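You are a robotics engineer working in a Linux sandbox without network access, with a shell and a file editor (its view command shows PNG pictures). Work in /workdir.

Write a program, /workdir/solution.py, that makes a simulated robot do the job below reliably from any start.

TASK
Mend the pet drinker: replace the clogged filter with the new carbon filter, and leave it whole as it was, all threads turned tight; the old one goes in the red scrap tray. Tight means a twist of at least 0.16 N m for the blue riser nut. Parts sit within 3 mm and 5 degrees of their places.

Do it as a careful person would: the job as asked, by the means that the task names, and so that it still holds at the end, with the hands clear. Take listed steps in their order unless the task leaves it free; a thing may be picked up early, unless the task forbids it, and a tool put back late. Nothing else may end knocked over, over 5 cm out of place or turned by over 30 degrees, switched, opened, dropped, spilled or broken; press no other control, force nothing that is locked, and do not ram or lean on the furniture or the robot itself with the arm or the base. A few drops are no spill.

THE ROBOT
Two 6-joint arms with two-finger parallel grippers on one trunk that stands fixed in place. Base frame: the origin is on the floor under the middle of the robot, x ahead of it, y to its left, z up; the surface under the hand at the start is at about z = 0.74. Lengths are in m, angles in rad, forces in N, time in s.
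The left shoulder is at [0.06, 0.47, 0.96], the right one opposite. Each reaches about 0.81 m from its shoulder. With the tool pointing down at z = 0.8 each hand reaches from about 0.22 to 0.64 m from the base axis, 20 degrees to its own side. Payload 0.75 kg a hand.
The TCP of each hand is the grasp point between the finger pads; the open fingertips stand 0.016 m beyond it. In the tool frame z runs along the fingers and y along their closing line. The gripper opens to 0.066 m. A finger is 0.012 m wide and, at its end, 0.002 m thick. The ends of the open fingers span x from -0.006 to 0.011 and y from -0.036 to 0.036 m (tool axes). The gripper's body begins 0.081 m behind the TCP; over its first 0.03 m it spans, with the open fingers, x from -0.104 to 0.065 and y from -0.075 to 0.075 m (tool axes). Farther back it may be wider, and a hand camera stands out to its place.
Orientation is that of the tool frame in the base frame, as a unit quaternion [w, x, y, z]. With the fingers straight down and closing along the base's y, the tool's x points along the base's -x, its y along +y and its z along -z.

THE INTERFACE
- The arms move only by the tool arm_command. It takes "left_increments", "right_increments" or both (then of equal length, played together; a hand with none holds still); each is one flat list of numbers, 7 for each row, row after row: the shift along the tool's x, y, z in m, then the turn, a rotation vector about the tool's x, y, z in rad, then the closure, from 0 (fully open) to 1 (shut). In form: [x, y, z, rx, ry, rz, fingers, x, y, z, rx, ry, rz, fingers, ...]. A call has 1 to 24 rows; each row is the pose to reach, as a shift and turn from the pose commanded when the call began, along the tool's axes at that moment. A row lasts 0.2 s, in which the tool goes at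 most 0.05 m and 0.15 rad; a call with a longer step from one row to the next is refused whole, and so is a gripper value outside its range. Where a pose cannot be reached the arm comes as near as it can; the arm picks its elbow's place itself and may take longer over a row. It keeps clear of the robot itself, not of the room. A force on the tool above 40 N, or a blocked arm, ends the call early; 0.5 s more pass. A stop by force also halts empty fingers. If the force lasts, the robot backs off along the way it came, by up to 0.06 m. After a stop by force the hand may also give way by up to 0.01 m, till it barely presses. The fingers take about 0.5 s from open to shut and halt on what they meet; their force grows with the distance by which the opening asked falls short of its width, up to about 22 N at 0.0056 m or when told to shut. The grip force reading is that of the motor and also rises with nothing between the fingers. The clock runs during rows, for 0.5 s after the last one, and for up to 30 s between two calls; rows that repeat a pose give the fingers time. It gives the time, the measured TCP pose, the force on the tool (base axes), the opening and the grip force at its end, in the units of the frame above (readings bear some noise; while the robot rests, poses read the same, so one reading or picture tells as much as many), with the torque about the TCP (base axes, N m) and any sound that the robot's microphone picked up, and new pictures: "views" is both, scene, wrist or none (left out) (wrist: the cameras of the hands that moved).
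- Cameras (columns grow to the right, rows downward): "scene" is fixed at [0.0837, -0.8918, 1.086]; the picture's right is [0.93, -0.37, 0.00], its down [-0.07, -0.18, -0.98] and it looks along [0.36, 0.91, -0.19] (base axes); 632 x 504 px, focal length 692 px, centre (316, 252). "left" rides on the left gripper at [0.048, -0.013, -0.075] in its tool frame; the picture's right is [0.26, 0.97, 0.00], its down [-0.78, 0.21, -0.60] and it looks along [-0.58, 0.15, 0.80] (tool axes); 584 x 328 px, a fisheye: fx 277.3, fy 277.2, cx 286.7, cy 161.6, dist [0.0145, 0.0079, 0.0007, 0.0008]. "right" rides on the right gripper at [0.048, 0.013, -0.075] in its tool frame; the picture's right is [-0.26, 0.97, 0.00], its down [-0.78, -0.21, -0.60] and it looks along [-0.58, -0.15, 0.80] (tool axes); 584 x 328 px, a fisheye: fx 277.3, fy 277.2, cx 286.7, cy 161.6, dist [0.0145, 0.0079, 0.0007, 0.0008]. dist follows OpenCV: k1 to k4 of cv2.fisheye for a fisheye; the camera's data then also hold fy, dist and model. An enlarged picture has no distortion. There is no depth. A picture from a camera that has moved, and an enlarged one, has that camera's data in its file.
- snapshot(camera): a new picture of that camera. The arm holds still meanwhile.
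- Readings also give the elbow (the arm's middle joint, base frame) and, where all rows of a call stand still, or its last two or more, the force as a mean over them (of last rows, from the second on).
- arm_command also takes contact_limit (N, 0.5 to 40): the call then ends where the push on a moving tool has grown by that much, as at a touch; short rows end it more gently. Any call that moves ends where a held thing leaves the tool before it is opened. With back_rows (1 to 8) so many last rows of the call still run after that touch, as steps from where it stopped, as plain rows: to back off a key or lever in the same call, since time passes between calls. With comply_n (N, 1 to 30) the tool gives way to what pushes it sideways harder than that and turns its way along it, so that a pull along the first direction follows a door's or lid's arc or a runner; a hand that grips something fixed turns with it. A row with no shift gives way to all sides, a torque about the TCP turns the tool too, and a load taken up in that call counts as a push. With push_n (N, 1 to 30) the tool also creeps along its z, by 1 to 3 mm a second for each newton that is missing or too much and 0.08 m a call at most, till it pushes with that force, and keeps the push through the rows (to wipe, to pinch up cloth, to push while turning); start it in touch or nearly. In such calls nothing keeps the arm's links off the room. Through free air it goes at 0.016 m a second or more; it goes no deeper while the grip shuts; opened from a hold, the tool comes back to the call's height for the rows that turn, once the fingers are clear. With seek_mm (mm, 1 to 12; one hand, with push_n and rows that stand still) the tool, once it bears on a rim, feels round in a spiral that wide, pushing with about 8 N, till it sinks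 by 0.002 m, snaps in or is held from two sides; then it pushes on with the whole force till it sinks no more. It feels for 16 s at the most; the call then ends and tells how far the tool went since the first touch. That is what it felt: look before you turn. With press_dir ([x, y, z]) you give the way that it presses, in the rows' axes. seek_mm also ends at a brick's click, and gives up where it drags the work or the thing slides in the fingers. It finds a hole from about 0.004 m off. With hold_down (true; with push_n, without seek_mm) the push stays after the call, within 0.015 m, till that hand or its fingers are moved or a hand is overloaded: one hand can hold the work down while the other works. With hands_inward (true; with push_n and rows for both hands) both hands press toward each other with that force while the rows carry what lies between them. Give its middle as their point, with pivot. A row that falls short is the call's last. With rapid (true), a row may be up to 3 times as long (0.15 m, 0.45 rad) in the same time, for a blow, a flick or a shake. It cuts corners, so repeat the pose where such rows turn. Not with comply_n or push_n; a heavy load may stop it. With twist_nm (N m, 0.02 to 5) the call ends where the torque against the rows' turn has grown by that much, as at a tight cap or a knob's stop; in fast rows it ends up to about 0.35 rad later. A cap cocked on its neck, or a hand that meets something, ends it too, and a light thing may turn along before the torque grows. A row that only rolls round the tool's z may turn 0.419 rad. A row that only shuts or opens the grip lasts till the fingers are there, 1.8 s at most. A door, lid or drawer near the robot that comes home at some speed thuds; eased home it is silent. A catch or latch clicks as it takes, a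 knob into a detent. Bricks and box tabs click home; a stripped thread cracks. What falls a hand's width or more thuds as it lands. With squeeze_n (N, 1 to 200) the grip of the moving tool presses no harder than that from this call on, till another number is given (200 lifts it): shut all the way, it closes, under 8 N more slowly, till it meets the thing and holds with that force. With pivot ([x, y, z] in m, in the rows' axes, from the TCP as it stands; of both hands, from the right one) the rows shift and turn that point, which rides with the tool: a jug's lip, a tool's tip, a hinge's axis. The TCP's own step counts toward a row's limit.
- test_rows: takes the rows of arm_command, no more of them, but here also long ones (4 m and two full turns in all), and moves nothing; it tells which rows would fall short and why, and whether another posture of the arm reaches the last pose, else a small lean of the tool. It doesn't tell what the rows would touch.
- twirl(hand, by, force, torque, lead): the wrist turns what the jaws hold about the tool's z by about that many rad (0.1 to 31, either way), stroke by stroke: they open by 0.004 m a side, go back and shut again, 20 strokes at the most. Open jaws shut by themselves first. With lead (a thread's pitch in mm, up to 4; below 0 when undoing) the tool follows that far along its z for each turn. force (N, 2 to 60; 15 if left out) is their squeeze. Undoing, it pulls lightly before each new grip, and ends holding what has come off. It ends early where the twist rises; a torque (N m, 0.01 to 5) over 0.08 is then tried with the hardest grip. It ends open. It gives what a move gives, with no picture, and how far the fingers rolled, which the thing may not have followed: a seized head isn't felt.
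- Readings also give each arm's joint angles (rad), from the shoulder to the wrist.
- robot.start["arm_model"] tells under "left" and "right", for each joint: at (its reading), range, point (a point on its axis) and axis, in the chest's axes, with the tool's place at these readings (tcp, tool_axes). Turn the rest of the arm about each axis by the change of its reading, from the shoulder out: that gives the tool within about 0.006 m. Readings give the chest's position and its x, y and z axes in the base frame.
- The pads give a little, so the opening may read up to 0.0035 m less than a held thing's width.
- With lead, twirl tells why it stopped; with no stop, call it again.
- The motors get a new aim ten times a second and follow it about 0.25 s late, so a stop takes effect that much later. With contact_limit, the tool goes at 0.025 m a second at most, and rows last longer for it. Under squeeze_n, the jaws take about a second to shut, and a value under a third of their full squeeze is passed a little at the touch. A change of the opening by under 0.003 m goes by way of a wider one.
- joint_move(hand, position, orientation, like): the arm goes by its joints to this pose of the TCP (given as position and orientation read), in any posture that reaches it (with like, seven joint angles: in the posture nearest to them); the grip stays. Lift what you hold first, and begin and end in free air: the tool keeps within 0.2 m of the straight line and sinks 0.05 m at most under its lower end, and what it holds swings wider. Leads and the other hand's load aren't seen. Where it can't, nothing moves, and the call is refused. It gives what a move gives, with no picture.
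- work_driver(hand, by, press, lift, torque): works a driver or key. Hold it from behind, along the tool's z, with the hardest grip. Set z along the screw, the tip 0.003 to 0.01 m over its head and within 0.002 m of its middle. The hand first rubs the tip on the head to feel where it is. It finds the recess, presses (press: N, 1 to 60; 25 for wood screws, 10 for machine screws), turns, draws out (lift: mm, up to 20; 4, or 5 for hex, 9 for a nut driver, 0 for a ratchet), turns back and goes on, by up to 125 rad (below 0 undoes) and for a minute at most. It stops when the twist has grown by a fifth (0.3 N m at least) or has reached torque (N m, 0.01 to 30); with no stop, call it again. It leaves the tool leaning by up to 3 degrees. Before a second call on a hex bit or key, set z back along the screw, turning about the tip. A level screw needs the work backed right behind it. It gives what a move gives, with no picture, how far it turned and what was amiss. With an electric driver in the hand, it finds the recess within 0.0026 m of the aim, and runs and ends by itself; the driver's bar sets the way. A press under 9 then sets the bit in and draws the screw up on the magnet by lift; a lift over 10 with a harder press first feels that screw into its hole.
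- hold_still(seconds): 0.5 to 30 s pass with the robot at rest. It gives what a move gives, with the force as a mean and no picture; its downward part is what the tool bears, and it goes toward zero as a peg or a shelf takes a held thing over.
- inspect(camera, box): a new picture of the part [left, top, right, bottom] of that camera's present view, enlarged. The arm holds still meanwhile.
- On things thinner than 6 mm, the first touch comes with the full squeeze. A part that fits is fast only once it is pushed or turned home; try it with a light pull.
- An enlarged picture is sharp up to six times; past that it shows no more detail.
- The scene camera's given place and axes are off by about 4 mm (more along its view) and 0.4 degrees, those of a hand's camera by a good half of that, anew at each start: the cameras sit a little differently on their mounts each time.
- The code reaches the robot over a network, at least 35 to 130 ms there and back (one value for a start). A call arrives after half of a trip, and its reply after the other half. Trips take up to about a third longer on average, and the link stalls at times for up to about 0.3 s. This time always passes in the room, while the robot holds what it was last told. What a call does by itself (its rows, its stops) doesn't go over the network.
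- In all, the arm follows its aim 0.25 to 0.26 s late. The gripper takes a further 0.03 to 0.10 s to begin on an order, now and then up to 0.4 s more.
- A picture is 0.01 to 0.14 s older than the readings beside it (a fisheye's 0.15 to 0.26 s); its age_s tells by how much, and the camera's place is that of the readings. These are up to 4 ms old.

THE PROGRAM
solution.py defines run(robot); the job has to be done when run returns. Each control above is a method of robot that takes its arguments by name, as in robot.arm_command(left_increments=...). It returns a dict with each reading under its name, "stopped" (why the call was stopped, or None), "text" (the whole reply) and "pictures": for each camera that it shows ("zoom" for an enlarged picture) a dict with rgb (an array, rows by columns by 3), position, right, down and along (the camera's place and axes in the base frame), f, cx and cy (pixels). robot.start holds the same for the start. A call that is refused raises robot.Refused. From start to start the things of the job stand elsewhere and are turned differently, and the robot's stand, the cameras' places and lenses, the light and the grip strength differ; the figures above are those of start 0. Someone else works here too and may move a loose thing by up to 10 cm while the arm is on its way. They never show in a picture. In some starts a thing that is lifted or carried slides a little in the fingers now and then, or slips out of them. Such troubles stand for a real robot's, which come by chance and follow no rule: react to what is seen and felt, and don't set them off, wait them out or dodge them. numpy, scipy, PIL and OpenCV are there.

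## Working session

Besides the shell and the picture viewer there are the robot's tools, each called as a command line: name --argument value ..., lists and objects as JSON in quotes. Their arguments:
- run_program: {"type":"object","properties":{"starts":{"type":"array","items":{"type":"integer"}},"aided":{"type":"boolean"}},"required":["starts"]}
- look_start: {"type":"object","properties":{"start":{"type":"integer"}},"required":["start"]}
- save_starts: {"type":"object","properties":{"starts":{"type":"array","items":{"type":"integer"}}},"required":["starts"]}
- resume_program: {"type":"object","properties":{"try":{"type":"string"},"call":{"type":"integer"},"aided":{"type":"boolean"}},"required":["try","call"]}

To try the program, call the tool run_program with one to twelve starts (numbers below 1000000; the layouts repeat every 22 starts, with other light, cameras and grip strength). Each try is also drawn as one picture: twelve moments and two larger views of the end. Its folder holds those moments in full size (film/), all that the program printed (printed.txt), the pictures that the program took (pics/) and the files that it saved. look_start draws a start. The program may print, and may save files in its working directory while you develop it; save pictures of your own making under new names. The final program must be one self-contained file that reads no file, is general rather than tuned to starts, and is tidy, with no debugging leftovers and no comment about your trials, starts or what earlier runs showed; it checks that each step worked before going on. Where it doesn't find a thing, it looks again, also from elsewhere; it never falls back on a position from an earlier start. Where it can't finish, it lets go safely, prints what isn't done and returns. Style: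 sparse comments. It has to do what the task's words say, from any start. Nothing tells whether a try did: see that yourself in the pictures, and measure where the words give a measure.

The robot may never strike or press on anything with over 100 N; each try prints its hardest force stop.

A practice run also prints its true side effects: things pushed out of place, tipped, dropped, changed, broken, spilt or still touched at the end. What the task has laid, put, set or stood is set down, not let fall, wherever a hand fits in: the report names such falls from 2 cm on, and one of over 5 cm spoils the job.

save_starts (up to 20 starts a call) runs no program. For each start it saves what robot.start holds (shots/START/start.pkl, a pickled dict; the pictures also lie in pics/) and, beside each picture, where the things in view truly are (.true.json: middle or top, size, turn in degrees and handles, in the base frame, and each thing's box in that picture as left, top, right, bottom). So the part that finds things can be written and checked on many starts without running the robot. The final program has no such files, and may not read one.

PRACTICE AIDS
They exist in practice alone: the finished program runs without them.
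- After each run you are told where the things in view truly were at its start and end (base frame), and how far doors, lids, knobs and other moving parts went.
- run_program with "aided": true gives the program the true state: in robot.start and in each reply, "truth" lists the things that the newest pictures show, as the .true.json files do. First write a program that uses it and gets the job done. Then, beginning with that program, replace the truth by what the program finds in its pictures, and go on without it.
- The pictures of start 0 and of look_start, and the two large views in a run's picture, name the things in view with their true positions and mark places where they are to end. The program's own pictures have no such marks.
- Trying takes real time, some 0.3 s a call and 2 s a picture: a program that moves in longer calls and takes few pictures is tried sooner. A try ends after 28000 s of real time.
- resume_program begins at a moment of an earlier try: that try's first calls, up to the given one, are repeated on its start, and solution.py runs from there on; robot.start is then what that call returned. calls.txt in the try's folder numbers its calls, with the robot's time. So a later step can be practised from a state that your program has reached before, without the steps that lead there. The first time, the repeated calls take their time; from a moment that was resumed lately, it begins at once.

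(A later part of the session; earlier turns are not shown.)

View /workdir/runs/013_start16/film.png

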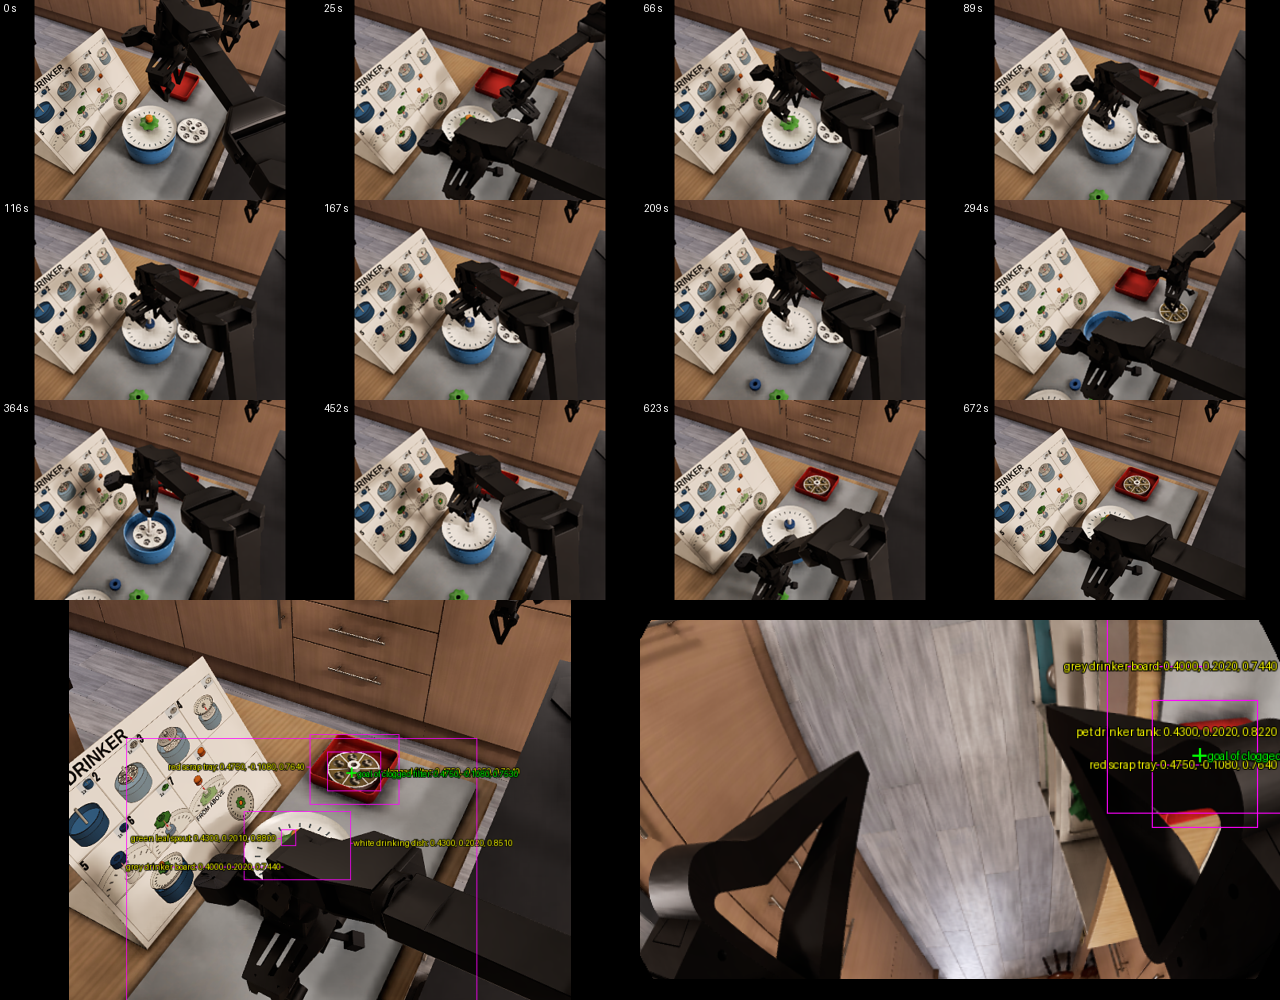

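```bash
cd /workdir; cat runs/013_start1/trace.txt runs/013_start19/trace.txt | grep -v '   \. ' | cut -c1-220; ls runs/013_start16 | head -30; grep -h '!!' runs/013_start*/trace.txt | cut -c1-260
```

```text
  0    0 survey
  0    0     see dish [303.9 182.3 843. ] (array([153.4, -20.9,  11.2]), array([-5.1, -4. ]), 'yaw 13.4 sup 1.00') ([0.43, 0.152, 0.851], -90.0, 0) 0.1s
  4   10   over_tank
  6   12     see dish [437.7 146.1 843. ] (array([-5.1,  2.9, -1.1]), array([ 0.5, -0.4]), 'yaw 11.8 sup 1.00') ([0.43, 0.152, 0.851], -90.0, 0) 0.1s
  6   12     see dish [432.6 149.  843. ] (array([ 0. ,  0. , -1.1]), array([ 0.5, -0.4]), 'yaw 11.8 sup 1.00') ([0.43, 0.152, 0.851], -90.0, 0) 0.0s
  6   12   search new filter [0.333, -0.032] 
  9   21     see new filter [333.4 -31.6 749. ] (array([114.2,  27.1,   0.1]), array([1.6, 2.9]), 'yaw -22.9 sup 0.93') ([0.445, 0.008, 0.76], -139.0, 0) 0.2s
  9   21   over right new filter 0.175
 12   25     see new filter [447.6  -4.5 749. ] None ([0.445, 0.008, 0.76], -139.0, 0) 0.2s
 12   25   locate new filter
 12   25   search new filter [0.448, -0.004, 0.749] 
 14   30     see new filter [447.6  -4.5 749. ] (array([ 0.4,  3.9, -1.4]), array([0.9, 2.2]), 'yaw -8.0 sup 0.93') ([0.445, 0.008, 0.76], -139.0, 0) 0.2s
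 16   34     see new filter [448.   -0.6 749. ] None ([0.445, 0.008, 0.76], -139.0, 0) 0.3s
 16   34   locate new filter
 16   34   search new filter [0.448, -0.001, 0.749] 
 18   39     see new filter [448.   -0.6 749. ] (array([ 0.8, -0.2, -2.6]), array([0.8, 2. ]), 'yaw -14.3 sup 0.92') ([0.445, 0.008, 0.76], -139.0, 0) 0.2s
 20   43     see new filter [448.8  -0.8 749. ] (array([-4. ,  6.6, -1.1]), array([1.4, 0.9]), 'yaw -25.3 sup 0.96') ([0.445, 0.008, 0.76], -139.0, 0) 0.3s
 20   43   TROUBLE in over the new filter is out of reach
 20   43 TROUBLE in survey the new filter is out of reach
  0    0 survey
  0    0     see dish [358.2 214.8 843. ] (array([169.4, -54.9,   2.4]), array([ 0.8, -1.7]), 'yaw 13.4 sup 0.87') ([0.53, 0.152, 0.851], -90.0, 0) 0.2s
  4    9   over_tank
  5    9     see dish [530.1 154.8 843. ] (array([ -0.3,   1.6, -10.3]), array([ 0.8, -0.7]), 'yaw 13.9 sup 1.00') ([0.53, 0.152, 0.851], -90.0, 0) 0.1s
  5    9     see dish [529.8 156.4 843. ] (array([  0. ,   0. , -10.3]), array([ 0.8, -0.7]), 'yaw 13.9 sup 1.00') ([0.53, 0.152, 0.851], -90.0, 0) 0.0s
  5    9   search new filter [0.431, -0.025] 
  8   19     see new filter [431.2 -24.8 749. ] (array([-59.3, 101.1,   2.6]), array([-2.4, -1. ]), 'yaw -8.6 sup 0.85') ([0.366, 0.062, 0.76], 112.0, 0) 0.2s
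  8   19   over right new filter 0.175
 11   23     see new filter [372.   76.4 749. ] (array([-6.7, -2.8,  1.1]), array([ 3.5, -0.1]), 'yaw -8.1 sup 0.80') ([0.366, 0.062, 0.76], 112.0, 0) 0.2s
 11   23   TROUBLE in over the new filter is out of reach
 11   23 TROUBLE in survey the new filter is out of reach
calls.txt
film
film.png
log.pkl
pics
printed.txt
solution.py
state_118_g_dish.pkl
state_136_g_sieve.pkl
state_153_g_clogged.pkl
state_16_g_cap.pkl
state_171_g_clogged.pkl
state_197_g_new.pkl
state_226_g_sieve.pkl
state_249_g_dish.pkl
state_277_g_nut.pkl
state_374_g_leaf.pkl
state_37_g_leaf.pkl
state_395_g_cap.pkl
state_53_g_nut.pkl
trace.txt
 25   42    !! None heard: pop
430  674    !! stopped in row 21 (left hand): the torque grew by the amount asked; the commanded pose is now the measured one 
 26   48    !! None heard: pop
364  606    !! stopped in row 3 (left hand): the torque grew by the amount asked; the commanded pose is now the measured one 
413  664    !! None heard: snap
 23   45    !! None heard: pop
405  657    !! stopped in row 21 (left hand): the torque grew by the amount asked; the commanded pose is now the measured one 
471  730    !! None heard: snap
 24   44    !! None heard: pop
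268  432    !! stopped in row 5 (left hand): the force on the tool changed by as much as was asked; the commanded pose now lies on the row's line, as far along as the tool got 
428  696    !! stopped in row 4 (left hand): the torque grew by the amount asked; the commanded pose is now the measured one 
447  719    !! stopped in row 13 (left hand): the held thing left the tool; the commanded pose is now the measured one heard: thud
```

```bash
cd /workdir; for s in 16 3; do echo ==== $s; awk '/fit nut/{f=1} f' runs/013_start$s/trace.txt | cut -c1-170 | sed 's/array//g' | awk '/slip_on nut/{a=1} /regrip_nut/{n++} (a&&n<=1)||n>=6'; done
```

```text
==== 16
285  445   slip_on nut
286  445     see nut [451.4 383.6 771.9] (([ 0.1,  0. , -0. ]), ([0., 0.]), 'yaw -20.3 sup 0.99') ([0.452, 0.383, 0.777], 28.0, 0) 0.3s
287  449       . l 14 [427.8 202.6 918.2] j7 0.64 op 32.8 F [-0.6, 1.8, -0.1] Tz -0.02
288  449     see nut [428.2 202.7 899. ] (([-0.3, -0.2,  0.4]), ([-0., -0.]), 'yaw -7.3 sup 0.76') ([0.428, 0.202, 0.904], 27.0, 1) 0.2s
288  449     see dish [430.9 203.5 843. ] (([-0.3, -0.3, -0.1]), ([-0. ,  0.1]), 'yaw 13.6 sup 1.00') ([0.43, 0.203, 0.852], -90.0, 0) 0.1s
289  451       . l 2 [433.3 205.4 917.4] j7 0.64 op 32.8 F [-0.6, 0.6, 0.4] Tz -0.05
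290  452       . l 2 [429.7 203.6 916.7] j7 0.63 op 32.8 F [-2.4, 1.6, -0.2] Tz 0.06
291  453       . l 2 [431.1 204.7 916.8] j7 0.63 op 32.8 F [0.1, -0.3, -1.4] Tz -0.07
292  454       . l 2 [430.5 202.9 917.2] j7 0.63 op 32.8 F [1.3, -0.4, -1.3] Tz 0.03
293  455       . l 6 [429.5 203.  904. ] j7 0.63 op 32.8 F [-0.1, -0.8, 1.3] Tz -0.02
294  456       . l 3 [429.5 203.1 894.9] j7 0.63 op 32.8 F [0.3, -0.3, 1.8] Tz 0.02
295  458       . l 4 [429.6 202.5 892. ] j7 0.63 op 32.8 F [-0.1, 0.8, 13.0] Tz 0.05
295  458   let_go left 0.935
296  460       . l 1 [429.4 202.1 892.2] j7 0.63 op 46.7 F [0.4, -1.3, 1.5] Tz 0.03
297  461       . l 4 [428.9 202.3 933.4] j7 0.62 op 46.7 F [-0.6, 0.1, -1.9] Tz 0.06
298  462       . l 1 [428.9 202.  933.7] j7 0.62 op 65.6 F [-0.8, -0.1, -2.2] Tz 0.01
298  462   tighten
298  462   over_tank
299  462     see dish [430.7 203.2 843. ] (([ 0. , -0.4,  0. ]), ([-0.2,  0.1]), 'yaw 13.5 sup 1.00') ([0.43, 0.203, 0.852], -90.0, 0) 0.1s
299  462     see nut [430.7 202.8 866. ] (([ 0.6, -0.3,  4.8]), ([ 0., -0.]), 'yaw -14.4 sup 0.95') ([0.429, 0.202, 0.878], 27.0, 0) 0.1s
300  464       . l 5 [431.  202.6 891.2] j7 0.63 op 52.6 F [-0.3, -2.0, 0.7] Tz -0.04
300  464   regrip_nut 2.85 0.872
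301  465       . l 1 [430.9 202.7 891.1] j7 0.63 op 52.6 F [0.2, -1.2, 1.6] Tz -0.03
302  467       . l 9 [431.4 204.7 888.4] j7 2.85 op 52.6 F [-0.5, 0.3, 0.0] Tz 0.0
303  467     see dish [430.7 202.8 843. ] (([-0.7,  0.8,  0.2]), ([-0.6,  0.4]), 'yaw 13.8 sup 0.89') ([0.43, 0.203, 0.852], -90.0, 0) 0.1s
303  467     see nut [430.  203.7 872. ] (([-0.2, -0.7,  1.1]), ([ 0., -0.]), 'yaw 4.0 sup 0.68') ([0.429, 0.202, 0.878], 27.0, 0) 0.2s
304  468       . l 2 [430.3 204.2 890.3] j7 2.85 op 52.6 F [1.2, -0.1, -1.9] Tz -0.05
305  470       . l 1 [429.5 203.2 890.9] j7 2.85 op 31.7 F [-1.5, 1.4, -0.5] Tz -0.03
306  471       . l 2 [429.7 203.2 890.3] j7 2.85 op 31.7 F [-1.2, 0.3, 8.6] Tz -0.03
307  477       . l 20 [428.8 202.9 888.7] j7 -2.83 op 31.7 F [-2.6, 0.9, 5.0] Tz 0.09
342  554   regrip_nut 2.85 0.863
343  556       . l 1 [428.8 203.  882.2] j7 -2.86 op 52.0 F [-2.4, 0.3, 0.2] Tz 0.02
344  560       . l 21 [430.7 204.9 877.5] j7 2.84 op 52.0 F [1.6, -0.5, 0.9] Tz -0.05
345  560     see dish [430.1 203.2 843. ] (([ 0.5, -0.1,  0.1]), ([-0.7,  0.5]), 'yaw 13.0 sup 0.87') ([0.43, 0.202, 0.852], -91.0, 0) 0.1s
345  560     see nut [430.5 203.  863. ] (([-1.1, -0.3,  0.5]), ([0.1, 0. ]), 'yaw -8.0 sup 0.66') ([0.43, 0.202, 0.869], -166.0, 0) 0.1s
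346  562       . l 2 [430.5 203.7 881. ] j7 2.84 op 52.0 F [-2.0, 1.5, -0.1] Tz 0.02
347  562       . l 1 [429.4 202.7 880.8] j7 2.84 op 32.6 F [-3.1, 1.3, 0.2] Tz 0.01
348  564       . l 2 [429.5 202.7 880.7] j7 2.84 op 32.6 F [-0.8, 1.0, 9.2] Tz 0.06
349  569       . l 23 [430.3 202.5 880.3] j7 0.89 op 32.6 F [0.1, -0.4, 5.3] Tz 0.06
350  575       . l 23 [429.9 201.6 879.4] j7 -1.06 op 32.6 F [1.2, -1.8, 8.0] Tz 0.08
351  579       . l 21 [429.3 202.4 878.8] j7 -2.85 op 32.6 F [-2.0, 1.5, 3.3] Tz 0.07
351  579   regrip_nut 2.85 0.861
352  581       . l 1 [429.2 202.1 878.8] j7 -2.85 op 51.7 F [-0.8, 0.1, -0.8] Tz 0.0
353  586       . l 21 [428.2 203.5 875. ] j7 2.83 op 51.7 F [-3.1, 1.4, 0.9] Tz -0.03
354  586     see dish [430.5 203.  843. ] (([-0.6, -0.2,  0.3]), ([-0.3,  0.5]), 'yaw 12.8 sup 0.93') ([0.43, 0.202, 0.852], -91.0, 0) 0.1s
354  586     see nut [429.9 202.8 861.2] (([-1.1, -0. ,  0.5]), ([0.1, 0. ]), 'yaw -13.6 sup 0.62') ([0.429, 0.202, 0.868], -131.0, 0) 0.1s
355  587       . l 2 [428.2 203.8 881. ] j7 2.84 op 51.7 F [1.2, -0.8, -1.0] Tz -0.05
356  588       . l 2 [431.3 200.7 882.4] j7 2.84 op 51.7 F [0.5, -0.3, -1.4] Tz 0.02
357  589       . l 2 [429.7 204.  880.2] j7 2.84 op 51.7 F [0.3, -0.7, 0.3] Tz 0.06
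358  590       . l 2 [429.  203.2 879. ] j7 2.84 op 51.7 F [-0.7, 0.8, 1.9] Tz 0.0
359  591       . l 2 [429.2 203.2 878.8] j7 2.84 op 51.7 F [-2.7, 1.6, 1.1] Tz -0.02
360  592       . l 1 [429.2 203.  878.8] j7 2.84 op 32.2 F [-1.2, 0.6, 1.0] Tz -0.07
361  592       . l 2 [429.3 203.  878.7] j7 2.84 op 32.2 F [-1.3, 1.4, 8.9] Tz -0.09
362  600       . l 23 [430.4 202.6 877.7] j7 0.91 op 31.8 F [-0.2, -0.1, 5.6] Tz 0.08
363  605       . l 23 [430.  201.5 876.9] j7 -1.05 op 32.2 F [-2.0, 1.8, 4.9] Tz 0.17
364  606    !! stopped in row 3 (left hand): the torque grew by the amount asked; the commanded pose is now the measured one 
364  606       . l 21 [429.7 201.4 876.9] j7 -1.18 op 32.2 F [-0.9, 0.6, -0.2] Tz -0.34
364  606   cinch 0.86
365  607       . l 2 [429.9 201.4 876.8] j7 -1.17 op 32.2 F [0.0, 0.8, 8.3] Tz -0.23
366  608       . l 2 [429.9 201.4 876.8] j7 -1.21 op 32.2 F [-2.3, 0.8, 7.2] Tz 0.37
367  608     see dish [429.9 202.8 843. ] (([ 0.7, -0.6, -0. ]), ([-0.5, -0.1]), 'yaw 12.4 sup 1.00') ([0.43, 0.202, 0.851], -91.0, 0) 0.1s
368  609       . l 2 [429.8 201.3 876.7] j7 -1.27 op 32.1 F [-1.6, -0.2, 9.0] Tz 0.45
369  609     see dish [430.7 202.3 843. ] (([-0.1,  0. , -0.1]), ([-0.4, -0. ]), 'yaw 12.1 sup 1.00') ([0.43, 0.202, 0.851], -92.0, 0) 0.1s
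369  609   let_go left 0.935
370  610       . l 1 [430.1 201.6 873.9] j7 -1.29 op 45.7 F [0.1, -0.4, 1.3] Tz 0.09
371  612       . l 6 [428.8 202.5 932.6] j7 -1.27 op 45.7 F [-0.4, 0.8, -2.6] Tz -0.03
372  613       . l 1 [429.2 202.1 933.7] j7 -1.27 op 65.7 F [-0.4, -0.6, -1.6] Tz -0.06
373  615       . l 8 [431.1 201.4 936.3] j7 0.61 op 65.7 F [2.1, -1.3, -1.1] Tz -0.06
373  615   over_tank
374  615     see dish [430.6 202.3 843. ] (([ 0.3,  0.6, -0. ]), ([-0.,  0.]), 'yaw 12.3 sup 1.00') ([0.43, 0.202, 0.851], -92.0, 0) 0.1s
374  615     see nut [430.9 202.8 860. ] (([ 0.4, -0.6,  0.4]), ([-0., -0.]), 'yaw -2.3 sup 0.96') ([0.43, 0.202, 0.866], -2.0, 0) 0.1s
374  615 fit leaf
374  615   over left leaf 0.0
375  619       . l 14 [369.6 382.5 815.9] j7 0.28 op 65.7 F [0.5, -1.1, 1.7] Tz 0.02
376  619     see leaf [368.6 386.4 749. ] (([ 0.4, -0.4, -0.7]), ([1.9, 1.1]), 'yaw -1.1 sup 0.98') ([0.368, 0.386, 0.756], -90.0, 0) 0.3s
376  619   grip left leaf [0.369, 0.386, 0.748] 
377  621       . l 5 [369.5 386.5 781.2] j7 0.22 op 42.8 F [1.2, -0.1, 1.4] Tz 0.0
378  622       . l 3 [369.2 386.5 774.3] j7 0.22 op 42.8 F [0.9, 0.2, 1.4] Tz 0.02
379  623       . l 1 [368.4 386.  774.2] j7 0.22 op 22.8 F [-1.0, 1.4, 3.7] Tz -0.05
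380  624       . l 4 [368.6 384.9 796.6] j7 0.22 op 22.8 F [-0.2, 0.4, -3.0] Tz -0.05
381  624     see leaf [369.2 384.8 770.7] (([-1.4, -0.2,  0.9]), ([0.7, 2.6]), 'yaw -1.7 sup 1.00') ([0.367, 0.384, 0.779], -90.0, 0) 0.2s
381  624   slip_on leaf
382  624     see leaf [367.8 384.6 771.6] (([-0., -0.,  0.]), ([0.7, 2.5]), 'yaw -1.7 sup 1.00') ([0.367, 0.384, 0.779], -90.0, 0) 0.2s
383  628       . l 15 [429.7 203.  924.5] j7 0.61 op 22.8 F [1.2, -0.6, 0.9] Tz -0.07
384  628     see leaf [429.9 203.4 899.5] (([ 0.1, -0. , -0.2]), ([-1.6,  0.9]), 'yaw -2.4 sup 0.98') ([0.429, 0.203, 0.907], -91.0, 2) 0.2s
384  628     see dish [430.9 202.8 843. ] (([-0. , -0.2, -0.2]), ([ 0.2, -0. ]), 'yaw 12.1 sup 1.00') ([0.43, 0.202, 0.851], -92.0, 0) 0.1s
385  630       . l 2 [431.6 205.5 922.7] j7 0.61 op 22.8 F [-1.8, 1.4, 0.0] Tz 0.01
386  631       . l 2 [430.6 204.1 922.5] j7 0.61 op 22.8 F [0.6, -0.6, -1.9] Tz 0.05
387  632       . l 2 [430.3 203.6 922.7] j7 0.60 op 22.8 F [-0.5, 0.5, -2.0] Tz 0.03
388  633       . l 2 [430.4 201.8 925. ] j7 0.60 op 22.8 F [0.6, -0.1, -1.4] Tz -0.02
389  634       . l 6 [429.7 201.8 910.8] j7 0.60 op 22.8 F [2.0, -0.4, 1.3] Tz 0.0
390  636       . l 3 [430.1 201.9 902.6] j7 0.60 op 22.8 F [1.0, 0.7, 1.0] Tz -0.03
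391  637       . l 4 [430.6 201.7 898.2] j7 0.60 op 22.8 F [0.8, 0.6, 5.9] Tz -0.03
391  637   let_go left 0.935
392  639       . l 1 [429.5 202.  898.1] j7 0.60 op 36.7 F [-1.9, 1.1, -0.7] Tz -0.01
393  640       . l 4 [428.6 201.3 934.7] j7 0.60 op 36.7 F [-0.6, 0.2, -2.7] Tz -0.09
394  642       . l 1 [428.5 200.9 935. ] j7 0.60 op 65.6 F [-0.7, 0.8, -1.7] Tz -0.01
394  642   over_tank
395  642     see dish [430.9 202.7 843. ] (([ 0.1, -0.2,  0.2]), ([0., 0.]), 'yaw 12.2 sup 1.00') ([0.43, 0.202, 0.851], -92.0, 0) 0.2s
395  642     see leaf [431.  202.5 873. ] (([ 0.1, -1.4, -0.8]), ([0.4, 0.4]), 'yaw -2.0 sup 0.99') ([0.43, 0.201, 0.88], -91.0, 0) 0.1s
395  642 fit cap
395  642   over left cap 0.0
396  646       . l 17 [294.6 382.9 808.6] j7 0.36 op 65.6 F [2.9, -0.7, -1.0] Tz 0.05
397  646     see cap [294.9 387.1 749. ] (([-0. ,  0.1, -0.8]), ([-0. ,  0.1]), 'yaw 5.8 sup 1.00') ([0.294, 0.387, 0.757], -89.0, 0) 0.2s
397  646   grip left cap [0.295, 0.387, 0.748] 
398  648       . l 5 [294.6 388.8 773.2] j7 0.35 op 41.0 F [1.3, -0.1, 0.9] Tz -0.04
399  649       . l 3 [295.1 386.2 767.7] j7 0.37 op 41.0 F [0.7, 0.5, 0.7] Tz -0.04
400  650       . l 2 [294.5 387.8 767.7] j7 0.37 op 41.0 F [1.2, -0.7, 0.0] Tz -0.01
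401  651       . l 1 [294.  388.2 767.7] j7 0.37 op 20.8 F [0.0, 0.0, 0.3] Tz -0.01
402  652       . l 4 [294.9 387.9 789.7] j7 0.37 op 20.8 F [-0.5, 0.8, -3.4] Tz 0.05
403  652     see cap [295.9 386.9 770.2] (([-0.3,  1.1,  0.6]), ([-0., -0.]), 'yaw -11.9 sup 1.00') ([0.295, 0.388, 0.78], -89.0, 0) 0.1s
403  652   slip_on cap
404  652     see cap [295.6 388.1 770.9] (([-0. , -0. ,  0.1]), ([-0., -0.]), 'yaw -21.6 sup 1.00') ([0.295, 0.388, 0.78], -89.0, 0) 0.1s
405  656       . l 16 [428.9 202.1 918.1] j7 0.63 op 20.8 F [0.6, 0.0, 1.3] Tz -0.02
406  656     see cap [429.4 202.4 899.3] (([-0.,  0., -0.]), ([0., 0.]), 'yaw -13.7 sup 0.98') ([0.428, 0.202, 0.909], -90.0, 1) 0.3s
406  656     see dish [431.  202.5 843. ] (([-0.3,  0.5, -0.1]), ([-0., -0.]), 'yaw 12.1 sup 1.00') ([0.43, 0.202, 0.851], -92.0, 0) 0.1s
407  658       . l 2 [430.7 204.8 916.5] j7 0.63 op 20.8 F [-0.8, 0.2, 0.9] Tz -0.06
408  659       . l 2 [430.  203.  917.3] j7 0.63 op 20.8 F [-0.2, 0.3, -2.4] Tz 0.03
409  660       . l 6 [430.2 202.4 907.1] j7 0.63 op 20.8 F [2.0, -1.0, 3.4] Tz 0.0
410  661       . l 2 [430.2 202.4 907. ] j7 0.63 op 20.8 F [0.0, -0.1, 6.0] Tz 0.03
411  662       . l 2 [430.4 202.3 907. ] j7 0.63 op 20.8 F [0.0, 0.4, 7.0] Tz 0.02
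412  663       . l 2 [430.6 202.1 906.9] j7 0.63 op 20.8 F [-1.4, 1.9, 7.4] Tz 0.06
413  664    !! None heard: snap
413  664       . l 2 [430.8 201.7 906.4] j7 0.63 op 20.8 F [-1.0, 1.4, 8.2] Tz -0.04
413  664   let_go left 0.935
414  666       . l 1 [429.3 202.6 905.8] j7 0.63 op 35.0 F [-0.7, 2.0, 0.2] Tz 0.01
415  667       . l 3 [429.1 202.3 933.7] j7 0.62 op 35.0 F [-0.6, -0.6, -2.0] Tz 0.03
416  668       . l 1 [428.7 202.1 934.7] j7 0.62 op 65.9 F [0.3, -0.4, -1.6] Tz 0.05
416  668   over_tank
417  668     see dish [430.7 203.  843. ] (([-0.2, -0.4,  0.1]), ([0.1, 0.2]), 'yaw 12.3 sup 1.00') ([0.43, 0.202, 0.851], -92.0, 0) 0.1s
417  668     see cap [430.5 202.6 888. ] (([-0.7, -0.6,  0.6]), ([ 0., -0.]), 'yaw -36.3 sup 0.99') ([0.43, 0.202, 0.896], -90.0, 0) 0.1s
418  672       . l 15 [298.6 420.4 971.3] j7 0.20 op 65.9 F [2.6, -2.0, 1.2] Tz 0.04
==== 3
322  496   slip_on nut
323  496     see nut [505.4 379.9 768.8] (([-0., -0.,  0.]), ([ 0., -0.]), 'yaw -17.0 sup 0.89') ([0.506, 0.38, 0.774], 27.0, 1) 0.3s
324  501       . l 15 [476.3 204.1 920.4] j7 0.57 op 32.7 F [-1.7, 0.0, 0.9] Tz -0.02
325  501     see nut [476.1 204.2 903.2] (([-0.3, -0.1,  0.4]), ([-0.,  0.]), 'yaw -23.0 sup 0.71') ([0.476, 0.204, 0.908], 27.0, 1) 0.2s
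325  501     see dish [477.8 203.6 843. ] (([-0.4, -0.3, -0. ]), ([ 0.4, -0.2]), 'yaw 9.3 sup 1.00') ([0.477, 0.203, 0.852], -92.0, 0) 0.1s
326  502       . l 2 [480.3 205.5 917.2] j7 0.56 op 32.7 F [0.2, -0.7, 1.2] Tz 0.06
327  503       . l 2 [477.6 205.3 915.9] j7 0.55 op 32.7 F [-1.4, 0.5, 0.2] Tz 0.04
328  504       . l 2 [478.6 202.6 914.9] j7 0.56 op 32.7 F [-1.1, 0.7, 1.1] Tz -0.03
329  505       . l 2 [478.7 203.5 914.8] j7 0.56 op 32.7 F [1.4, -0.2, 0.6] Tz 0.02
330  507       . l 6 [478.5 203.8 902.5] j7 0.56 op 32.7 F [0.5, 0.2, 1.4] Tz 0.04
331  508       . l 3 [477.1 203.7 892.2] j7 0.56 op 32.4 F [1.8, -1.4, 1.5] Tz 0.02
332  509       . l 3 [477.4 203.5 890.2] j7 0.56 op 32.4 F [2.6, -0.6, 10.8] Tz 0.03
332  509   let_go left 0.935
333  510       . l 1 [474.9 204.8 885.9] j7 0.56 op 46.3 F [0.9, -0.3, 0.4] Tz 0.03
334  512       . l 5 [472.1 205.7 931.7] j7 0.55 op 46.3 F [-0.9, 0.4, -1.1] Tz -0.02
335  513       . l 1 [472.  205.4 933.1] j7 0.55 op 65.9 F [-0.8, 0.1, -1.8] Tz 0.0
335  513   tighten
335  513   over_tank
336  515       . l 6 [477.9 203.7 936.6] j7 0.56 op 65.9 F [-3.3, 2.2, -0.1] Tz -0.04
337  515     see dish [477.4 203.3 843. ] (([-0.3,  0.3,  0.2]), ([ 0.1, -0.2]), 'yaw 9.1 sup 1.00') ([0.477, 0.203, 0.852], -92.0, 0) 0.1s
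337  515     see nut [477.1 203.6 866. ] (([1.7, 0.2, 4.8]), ([-0.,  0.]), 'yaw -7.9 sup 0.95') ([0.478, 0.203, 0.878], 26.0, 0) 0.1s
338  517       . l 5 [478.6 201.9 895.1] j7 0.56 op 52.9 F [1.6, -0.6, 2.5] Tz -0.06
338  517   regrip_nut 2.85 0.872
339  518       . l 1 [477.8 202.6 893.8] j7 0.56 op 52.0 F [-1.2, 0.6, 0.2] Tz -0.04
340  520       . l 9 [477.8 202.4 891.4] j7 2.85 op 52.0 F [0.2, -0.5, 0.6] Tz -0.02
341  520     see dish [477.1 203.6 843. ] (([0.1, 0.1, 0.3]), ([-0.2, -0.4]), 'yaw 9.4 sup 1.00') ([0.477, 0.203, 0.852], -92.0, 0) 0.1s
341  520     see nut [477.2 203.6 872. ] (([ 0.3, -0.2,  0.9]), ([0. , 0.1]), 'yaw -3.9 sup 0.65') ([0.478, 0.203, 0.878], 26.0, 0) 0.1s
342  522       . l 2 [477.1 203.2 890.9] j7 2.85 op 52.0 F [1.0, -0.4, 1.1] Tz 0.03
343  523       . l 1 [477.4 203.7 890.8] j7 2.85 op 31.9 F [1.2, -0.9, 3.0] Tz -0.05
344  524       . l 2 [477.5 203.7 890.7] j7 2.85 op 31.9 F [-0.7, 1.1, 10.1] Tz -0.02
345  529       . l 21 [477.1 203.4 888.9] j7 -2.85 op 31.9 F [-1.5, 1.0, 8.6] Tz 0.1
382  604   regrip_nut 2.85 0.863
383  605       . l 1 [478.2 204.3 881.6] j7 -2.85 op 52.0 F [-1.9, 0.8, 0.4] Tz 0.05
384  610       . l 20 [478.3 203.7 879. ] j7 2.83 op 52.0 F [-1.1, 0.5, 1.0] Tz -0.04
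385  610     see dish [477.1 203.2 843. ] (([0.2, 0. , 0.2]), ([-0.3, -0.5]), 'yaw 9.1 sup 1.00') ([0.477, 0.203, 0.852], -92.0, 0) 0.1s
385  610     see nut [477.3 203.3 862.9] (([-0.2,  0.4,  0.3]), ([ 0., -0.]), 'yaw -0.0 sup 0.67') ([0.478, 0.203, 0.869], -165.0, 0) 0.1s
386  611       . l 2 [477.7 204.2 880.4] j7 2.84 op 52.0 F [-0.4, 0.6, -2.3] Tz -0.03
387  612       . l 2 [477.6 201.4 883.2] j7 2.83 op 52.0 F [-0.2, 0.1, -1.9] Tz 0.03
388  613       . l 2 [478.  202.3 884. ] j7 2.84 op 52.0 F [1.2, -0.9, -1.5] Tz -0.05
389  614       . l 2 [478.9 203.7 884.2] j7 2.84 op 52.0 F [1.5, -1.5, -2.7] Tz -0.02
390  615       . l 2 [478.1 204.8 884.5] j7 2.84 op 52.0 F [1.2, -0.9, -1.1] Tz -0.05
391  616       . l 2 [476.4 202.6 883. ] j7 2.84 op 52.0 F [-0.3, -0.5, 1.7] Tz 0.06
392  617       . l 1 [477.6 204.3 882.1] j7 2.83 op 32.9 F [2.5, -0.4, 6.0] Tz 0.06
393  618       . l 2 [477.7 204.3 882.1] j7 2.83 op 32.9 F [1.7, 0.0, 8.2] Tz 0.03
394  625       . l 23 [478.7 203.7 881.3] j7 0.88 op 32.9 F [1.7, 0.9, 5.5] Tz 0.08
395  630       . l 23 [478.  202.9 880.5] j7 -1.06 op 32.9 F [0.8, 0.6, 1.5] Tz 0.03
396  635       . l 21 [477.5 203.6 879.9] j7 -2.85 op 32.9 F [0.1, 0.7, 9.3] Tz 0.07
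396  635   regrip_nut 2.85 0.861
397  636       . l 1 [476.9 203.1 878.4] j7 -2.85 op 51.6 F [-0.5, 0.7, 0.4] Tz 0.0
398  640       . l 21 [475.5 202.2 875.6] j7 2.84 op 51.6 F [1.3, 0.4, 1.1] Tz -0.02
399  640     see dish [477.3 203.3 843. ] (([0.1, 0.2, 0.2]), ([-0.3, -0.4]), 'yaw 9.2 sup 0.93') ([0.477, 0.203, 0.852], -92.0, 0) 0.1s
399  640     see nut [477.4 203.5 861.1] (([-0.1,  0.1,  0.9]), ([0.1, 0.1]), 'yaw 7.4 sup 0.70') ([0.478, 0.203, 0.868], -130.0, 0) 0.1s
400  642       . l 2 [475.8 205.2 878.1] j7 2.84 op 51.6 F [-0.5, -0.1, -2.5] Tz 0.0
401  643       . l 2 [478.2 203.2 880.5] j7 2.84 op 51.6 F [0.2, -0.4, -1.3] Tz -0.05
402  644       . l 1 [477.9 203.3 881. ] j7 2.84 op 33.0 F [-0.9, 0.7, -3.7] Tz -0.01
403  645       . l 2 [478.1 203.5 880.9] j7 2.84 op 33.0 F [-1.9, 0.7, 3.7] Tz -0.01
404  652       . l 23 [477.5 203.7 880.2] j7 0.91 op 32.7 F [-0.9, -0.6, 5.2] Tz 0.08
405  657    !! stopped in row 21 (left hand): the torque grew by the amount asked; the commanded pose is now the measured one 
405  657       . l 23 [477.9 203.9 879.4] j7 -0.86 op 32.3 F [-0.7, 0.7, 2.6] Tz -0.18
405  657   cinch 0.86
406  658       . l 2 [478.  204.  879.4] j7 -0.86 op 32.4 F [-0.2, 1.1, 8.0] Tz -0.17
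407  659       . l 2 [478.  204.  879.3] j7 -0.91 op 32.2 F [-0.6, 0.6, 7.7] Tz 0.15
408  659     see dish [477.4 203.5 843. ] (([-0.1,  0.1,  0. ]), ([ 0.2, -0.3]), 'yaw 8.7 sup 1.00') ([0.477, 0.203, 0.851], -93.0, 0) 0.1s
409  660       . l 2 [478.  203.8 879.2] j7 -0.97 op 32.0 F [0.3, -0.2, 6.5] Tz 0.26
410  660     see dish [477.3 203.6 843. ] (([ 0.,  0., -0.]), ([ 0.2, -0.3]), 'yaw 8.5 sup 0.86') ([0.477, 0.203, 0.851], -93.0, 0) 0.1s
411  661       . l 2 [478.  203.6 879.1] j7 -1.04 op 32.0 F [0.1, 0.7, 6.7] Tz 0.31
412  661     see dish [477.3 203.6 843. ] (([-0.,  0., -0.]), ([ 0.3, -0.4]), 'yaw 8.3 sup 0.92') ([0.477, 0.203, 0.851], -93.0, 0) 0.1s
413  662       . l 2 [477.9 203.5 879. ] j7 -1.11 op 31.9 F [0.2, 0.9, 6.5] Tz 0.34
414  662     see dish [477.3 203.6 843. ] (([-0. , -0. , -0.1]), ([ 0.2, -0.4]), 'yaw 8.0 sup 1.00') ([0.477, 0.203, 0.851], -93.0, 0) 0.1s
415  664       . l 2 [477.9 203.5 879. ] j7 -1.18 op 31.9 F [-0.2, 1.3, 6.6] Tz 0.41
416  664     see dish [477.3 203.6 843. ] (([ 0.1,  0.1, -0. ]), ([ 0.1, -0.5]), 'yaw 7.7 sup 1.00') ([0.477, 0.203, 0.851], -94.0, 0) 0.1s
416  664   let_go left 0.935
417  665       . l 1 [477.8 204.1 876.5] j7 -1.19 op 45.8 F [0.9, 0.2, 0.7] Tz 0.06
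418  667       . l 5 [477.4 203.9 931.4] j7 -1.20 op 45.8 F [0.3, 0.0, -2.9] Tz 0.02
419  668       . l 1 [477.7 203.7 933. ] j7 -1.20 op 65.7 F [1.8, -0.9, -2.1] Tz -0.02
420  670       . l 7 [478.1 204.2 933.9] j7 0.55 op 65.7 F [1.4, -0.5, -1.3] Tz -0.03
420  670   over_tank
421  670     see dish [477.3 203.7 843. ] (([ 0.1, -0.1,  0.1]), ([ 0.2, -0.1]), 'yaw 7.7 sup 1.00') ([0.477, 0.203, 0.851], -94.0, 0) 0.1s
421  670     see nut [477.4 203.6 860. ] (([1.5, 0.2, 0. ]), ([-0., -0.]), 'yaw -2.6 sup 0.95') ([0.478, 0.203, 0.866], 10.0, 0) 0.1s
421  670 fit leaf
421  670   over left leaf 0.0
422  673       . l 14 [421.6 384.5 815.5] j7 0.21 op 65.7 F [1.3, 0.1, 0.6] Tz 0.06
423  673     see leaf [419.9 386.6 749. ] (([ 0.1,  0.1, -0.5]), ([1.1, 0.3]), 'yaw -4.0 sup 0.97') ([0.419, 0.386, 0.756], -90.0, 0) 0.2s
423  673   grip left leaf [0.42, 0.387, 0.749] 
424  675       . l 5 [417.2 387.2 784.3] j7 0.21 op 42.7 F [1.0, -0.5, 0.9] Tz 0.01
425  677       . l 4 [419.3 386.7 775.3] j7 0.21 op 42.7 F [-2.6, 0.3, 1.8] Tz -0.01
426  678       . l 1 [420.3 386.5 775.1] j7 0.22 op 22.8 F [-3.8, 1.1, 1.6] Tz -0.02
427  679       . l 4 [419.7 386.7 796.3] j7 0.22 op 22.8 F [-0.7, -0.4, -2.3] Tz 0.02
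428  679     see leaf [419.2 387.  769.7] (([ 0.2, -0.2,  1.1]), ([0.6, 1.5]), 'yaw -4.2 sup 0.98') ([0.419, 0.386, 0.777], -90.0, 0) 0.2s
428  679   slip_on leaf
429  679     see leaf [419.4 386.7 770.9] (([-0.,  0., -0.]), ([0.6, 1.5]), 'yaw -4.2 sup 0.98') ([0.419, 0.386, 0.777], -90.0, 0) 0.2s
430  683       . l 15 [476.7 206.8 922.8] j7 0.54 op 22.8 F [-3.8, 2.5, -0.3] Tz -0.07
431  683     see leaf [476.4 207.2 897.4] (([ 0.1,  0. , -0.3]), ([0.8, 0.1]), 'yaw -5.9 sup 1.00') ([0.476, 0.207, 0.904], -92.0, 1) 0.2s
431  683     see dish [477.4 203.6 843. ] (([-0.9,  0. , -0.8]), ([ 0.4, -0.1]), 'yaw 7.6 sup 1.00') ([0.477, 0.203, 0.851], -94.0, 0) 0.1s
432  685       . l 2 [476.7 202.9 927. ] j7 0.54 op 22.8 F [4.1, -2.8, -0.2] Tz -0.07
433  687       . l 7 [477.9 202.5 917.5] j7 0.55 op 22.8 F [-1.7, 2.6, 8.5] Tz 0.0
434  688       . l 4 [475.6 202.3 930.1] j7 0.54 op 22.8 F [-1.2, 0.5, -1.5] Tz 0.03
435  688     see leaf [475.6 202.4 904.3] (([-0.,  0., -0.]), ([0.3, 1. ]), 'yaw -5.9 sup 1.00') ([0.475, 0.202, 0.912], -92.0, 0) 0.2s
435  688     see dish [476.5 203.6 843. ] (([ 1.3, -0.5,  0.6]), ([ 0.1, -0. ]), 'yaw 7.6 sup 1.00') ([0.477, 0.203, 0.851], -94.0, 0) 0.0s
436  690       . l 2 [478.2 201.9 928.2] j7 0.54 op 22.8 F [1.5, -0.3, 1.8] Tz 0.05
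437  690       . l 2 [476.8 203.6 924.7] j7 0.54 op 22.8 F [-0.9, 0.2, 0.5] Tz -0.03
438  691       . l 2 [478.5 202.8 923.4] j7 0.54 op 22.8 F [1.4, -2.1, 0.8] Tz -0.03
439  692       . l 2 [476.  204.5 925.1] j7 0.54 op 22.8 F [1.4, -0.1, -2.2] Tz -0.02
440  693       . l 2 [480.1 203.  927.9] j7 0.54 op 22.8 F [3.1, -2.3, -1.0] Tz 0.01
441  694       . l 2 [475.3 205.7 924.6] j7 0.54 op 22.8 F [2.2, -0.8, 1.1] Tz 0.02
442  696       . l 6 [477.3 203.5 913.7] j7 0.54 op 22.8 F [2.3, -0.1, 1.3] Tz 0.0
443  697       . l 3 [478.3 202.8 901.7] j7 0.53 op 22.8 F [0.4, -0.1, 1.1] Tz 0.04
444  699       . l 3 [478.9 202.5 898.3] j7 0.53 op 22.8 F [-1.3, 1.3, 9.8] Tz -0.05
444  699   let_go left 0.935
445  700       . l 1 [478.9 202.6 895.9] j7 0.53 op 37.0 F [2.8, -0.3, 7.2] Tz 0.01
446  701       . l 4 [477.6 203.  931.8] j7 0.53 op 36.9 F [-0.3, 0.3, -2.4] Tz 0.01
447  702       . l 1 [477.8 203.  934.2] j7 0.53 op 65.5 F [-0.6, 0.8, -1.6] Tz -0.02
447  702   over_tank
448  702     see dish [477.8 203.2 843. ] (([-0.5,  0.6,  0.2]), ([ 0.2, -0.1]), 'yaw 7.5 sup 1.00') ([0.477, 0.203, 0.851], -94.0, 0) 0.1s
448  702     see leaf [477.3 203.7 873. ] (([ 0.3, -0.1, -0.6]), ([0.8, 0.3]), 'yaw -5.8 sup 0.99') ([0.477, 0.203, 0.88], -92.0, 0) 0.1s
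448  702 fit cap
448  702   over left cap 0.0
449  706       . l 17 [348.  383.9 810.4] j7 0.25 op 65.5 F [2.7, -1.5, -1.2] Tz 0.02
450  706     see cap [342.3 387.9 749. ] (([ 0.5,  0.3, -0.3]), ([-0., -0.]), 'yaw -39.5 sup 1.00') ([0.342, 0.387, 0.757], -90.0, 0) 0.2s
450  706   grip left cap [0.343, 0.388, 0.749] 
451  708       . l 5 [342.1 388.9 775.6] j7 0.27 op 40.7 F [0.6, 0.2, 1.0] Tz 0.01
452  710       . l 3 [342.  387.5 769.5] j7 0.26 op 40.7 F [1.1, -0.4, 1.6] Tz -0.01
453  710       . l 2 [341.8 387.4 768.5] j7 0.26 op 40.7 F [1.2, -1.4, 1.4] Tz 0.05
454  712       . l 2 [342.3 389.4 768. ] j7 0.27 op 40.7 F [0.4, 0.6, 0.5] Tz -0.02
455  712       . l 2 [342.6 386.9 768. ] j7 0.26 op 40.7 F [0.6, 0.9, 1.3] Tz 0.01
456  714       . l 2 [341.9 388.8 767.5] j7 0.27 op 40.7 F [0.3, -0.3, 0.9] Tz -0.04
457  714       . l 2 [341.8 388.9 767.4] j7 0.27 op 40.7 F [1.1, -0.5, 0.2] Tz 0.05
458  715       . l 2 [342.4 388.3 767.6] j7 0.27 op 40.7 F [0.0, -0.6, -0.1] Tz -0.02
459  716       . l 1 [341.9 388.6 767.7] j7 0.27 op 20.9 F [-2.0, -0.4, -0.1] Tz 0.0
460  718       . l 4 [341.3 389.3 789.6] j7 0.28 op 20.9 F [0.0, -0.5, -3.1] Tz 0.0
461  718     see cap [342.2 388.9 770.6] (([-0.7,  0.6,  0.2]), ([ 0., -0.]), 'yaw -2.5 sup 1.00') ([0.341, 0.389, 0.78], -90.0, 0) 0.1s
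461  718   slip_on cap
462  718     see cap [341.5 389.5 770.7] (([0., 0., 0.]), ([0., 0.]), 'yaw 0.0 sup 0.98') ([0.341, 0.389, 0.78], -90.0, 0) 0.1s
463  722       . l 16 [475.4 205.7 918.5] j7 0.56 op 20.9 F [-0.1, 0.6, 0.8] Tz -0.01
464  722     see cap [475.4 206.  899.6] (([-0.2,  0. ,  0.3]), ([ 0., -0.]), 'yaw -3.9 sup 1.00') ([0.474, 0.205, 0.909], -91.0, 1) 0.2s
464  722     see dish [477.3 203.7 843. ] (([ 0.1, -0.3, -0.2]), ([ 0.2, -0. ]), 'yaw 7.5 sup 1.00') ([0.477, 0.203, 0.851], -94.0, 0) 0.1s
465  723       . l 2 [476.5 202.8 916.8] j7 0.57 op 20.9 F [-2.6, 0.3, 0.1] Tz -0.05
466  724       . l 2 [479.  203.6 916.5] j7 0.57 op 20.9 F [-0.7, 0.2, 0.2] Tz 0.01
467  725       . l 2 [477.6 203.7 916.1] j7 0.57 op 20.9 F [0.7, -1.3, -0.7] Tz 0.02
468  726       . l 2 [476.6 204.2 916.8] j7 0.57 op 20.9 F [0.5, -1.0, -2.0] Tz 0.04
469  727       . l 2 [478.4 203.3 918.1] j7 0.57 op 20.9 F [-1.4, -0.3, -0.5] Tz 0.03
470  729       . l 6 [479.5 203.4 907.4] j7 0.56 op 20.9 F [-1.4, 0.6, 1.3] Tz 0.04
471  730    !! None heard: snap
471  730       . l 3 [479.2 203.6 905.4] j7 0.56 op 20.9 F [-1.6, 1.3, 9.2] Tz 0.0
472  731       . l 2 [479.2 203.6 905.4] j7 0.56 op 20.9 F [-1.3, 1.2, 9.4] Tz 0.03
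473  732       . l 2 [479.2 203.6 905.3] j7 0.56 op 20.9 F [-0.3, 0.7, 12.4] Tz 0.04
474  733       . l 2 [479.2 203.6 905.3] j7 0.56 op 20.9 F [-1.7, 0.5, 12.6] Tz 0.02
474  733   let_go left 0.935
475  734       . l 1 [479.9 203.8 900.9] j7 0.56 op 34.9 F [0.9, 0.2, 1.3] Tz 0.04
476  736       . l 4 [478.9 204.1 931.9] j7 0.56 op 34.9 F [-0.7, -0.4, -1.9] Tz 0.01
477  737       . l 1 [479.6 203.7 934. ] j7 0.56 op 65.8 F [1.1, -0.7, -1.7] Tz 0.02
477  737   over_tank
478  737     see dish [477.5 203.4 843. ] (([ 0.2,  0. , -0. ]), ([0.1, 0. ]), 'yaw 7.6 sup 1.00') ([0.477, 0.203, 0.851], -94.0, 0) 0.1s
478  737     see cap [477.7 203.4 888. ] (([ 0.6,  0.1, -0.3]), ([-0.,  0.]), 'yaw -11.9 sup 1.00') ([0.478, 0.203, 0.896], -91.0, 0) 0.1s
479  741       . l 16 [298.1 421.3 972.8] j7 0.17 op 65.8 F [2.6, -1.3, 0.7] Tz 0.03
```

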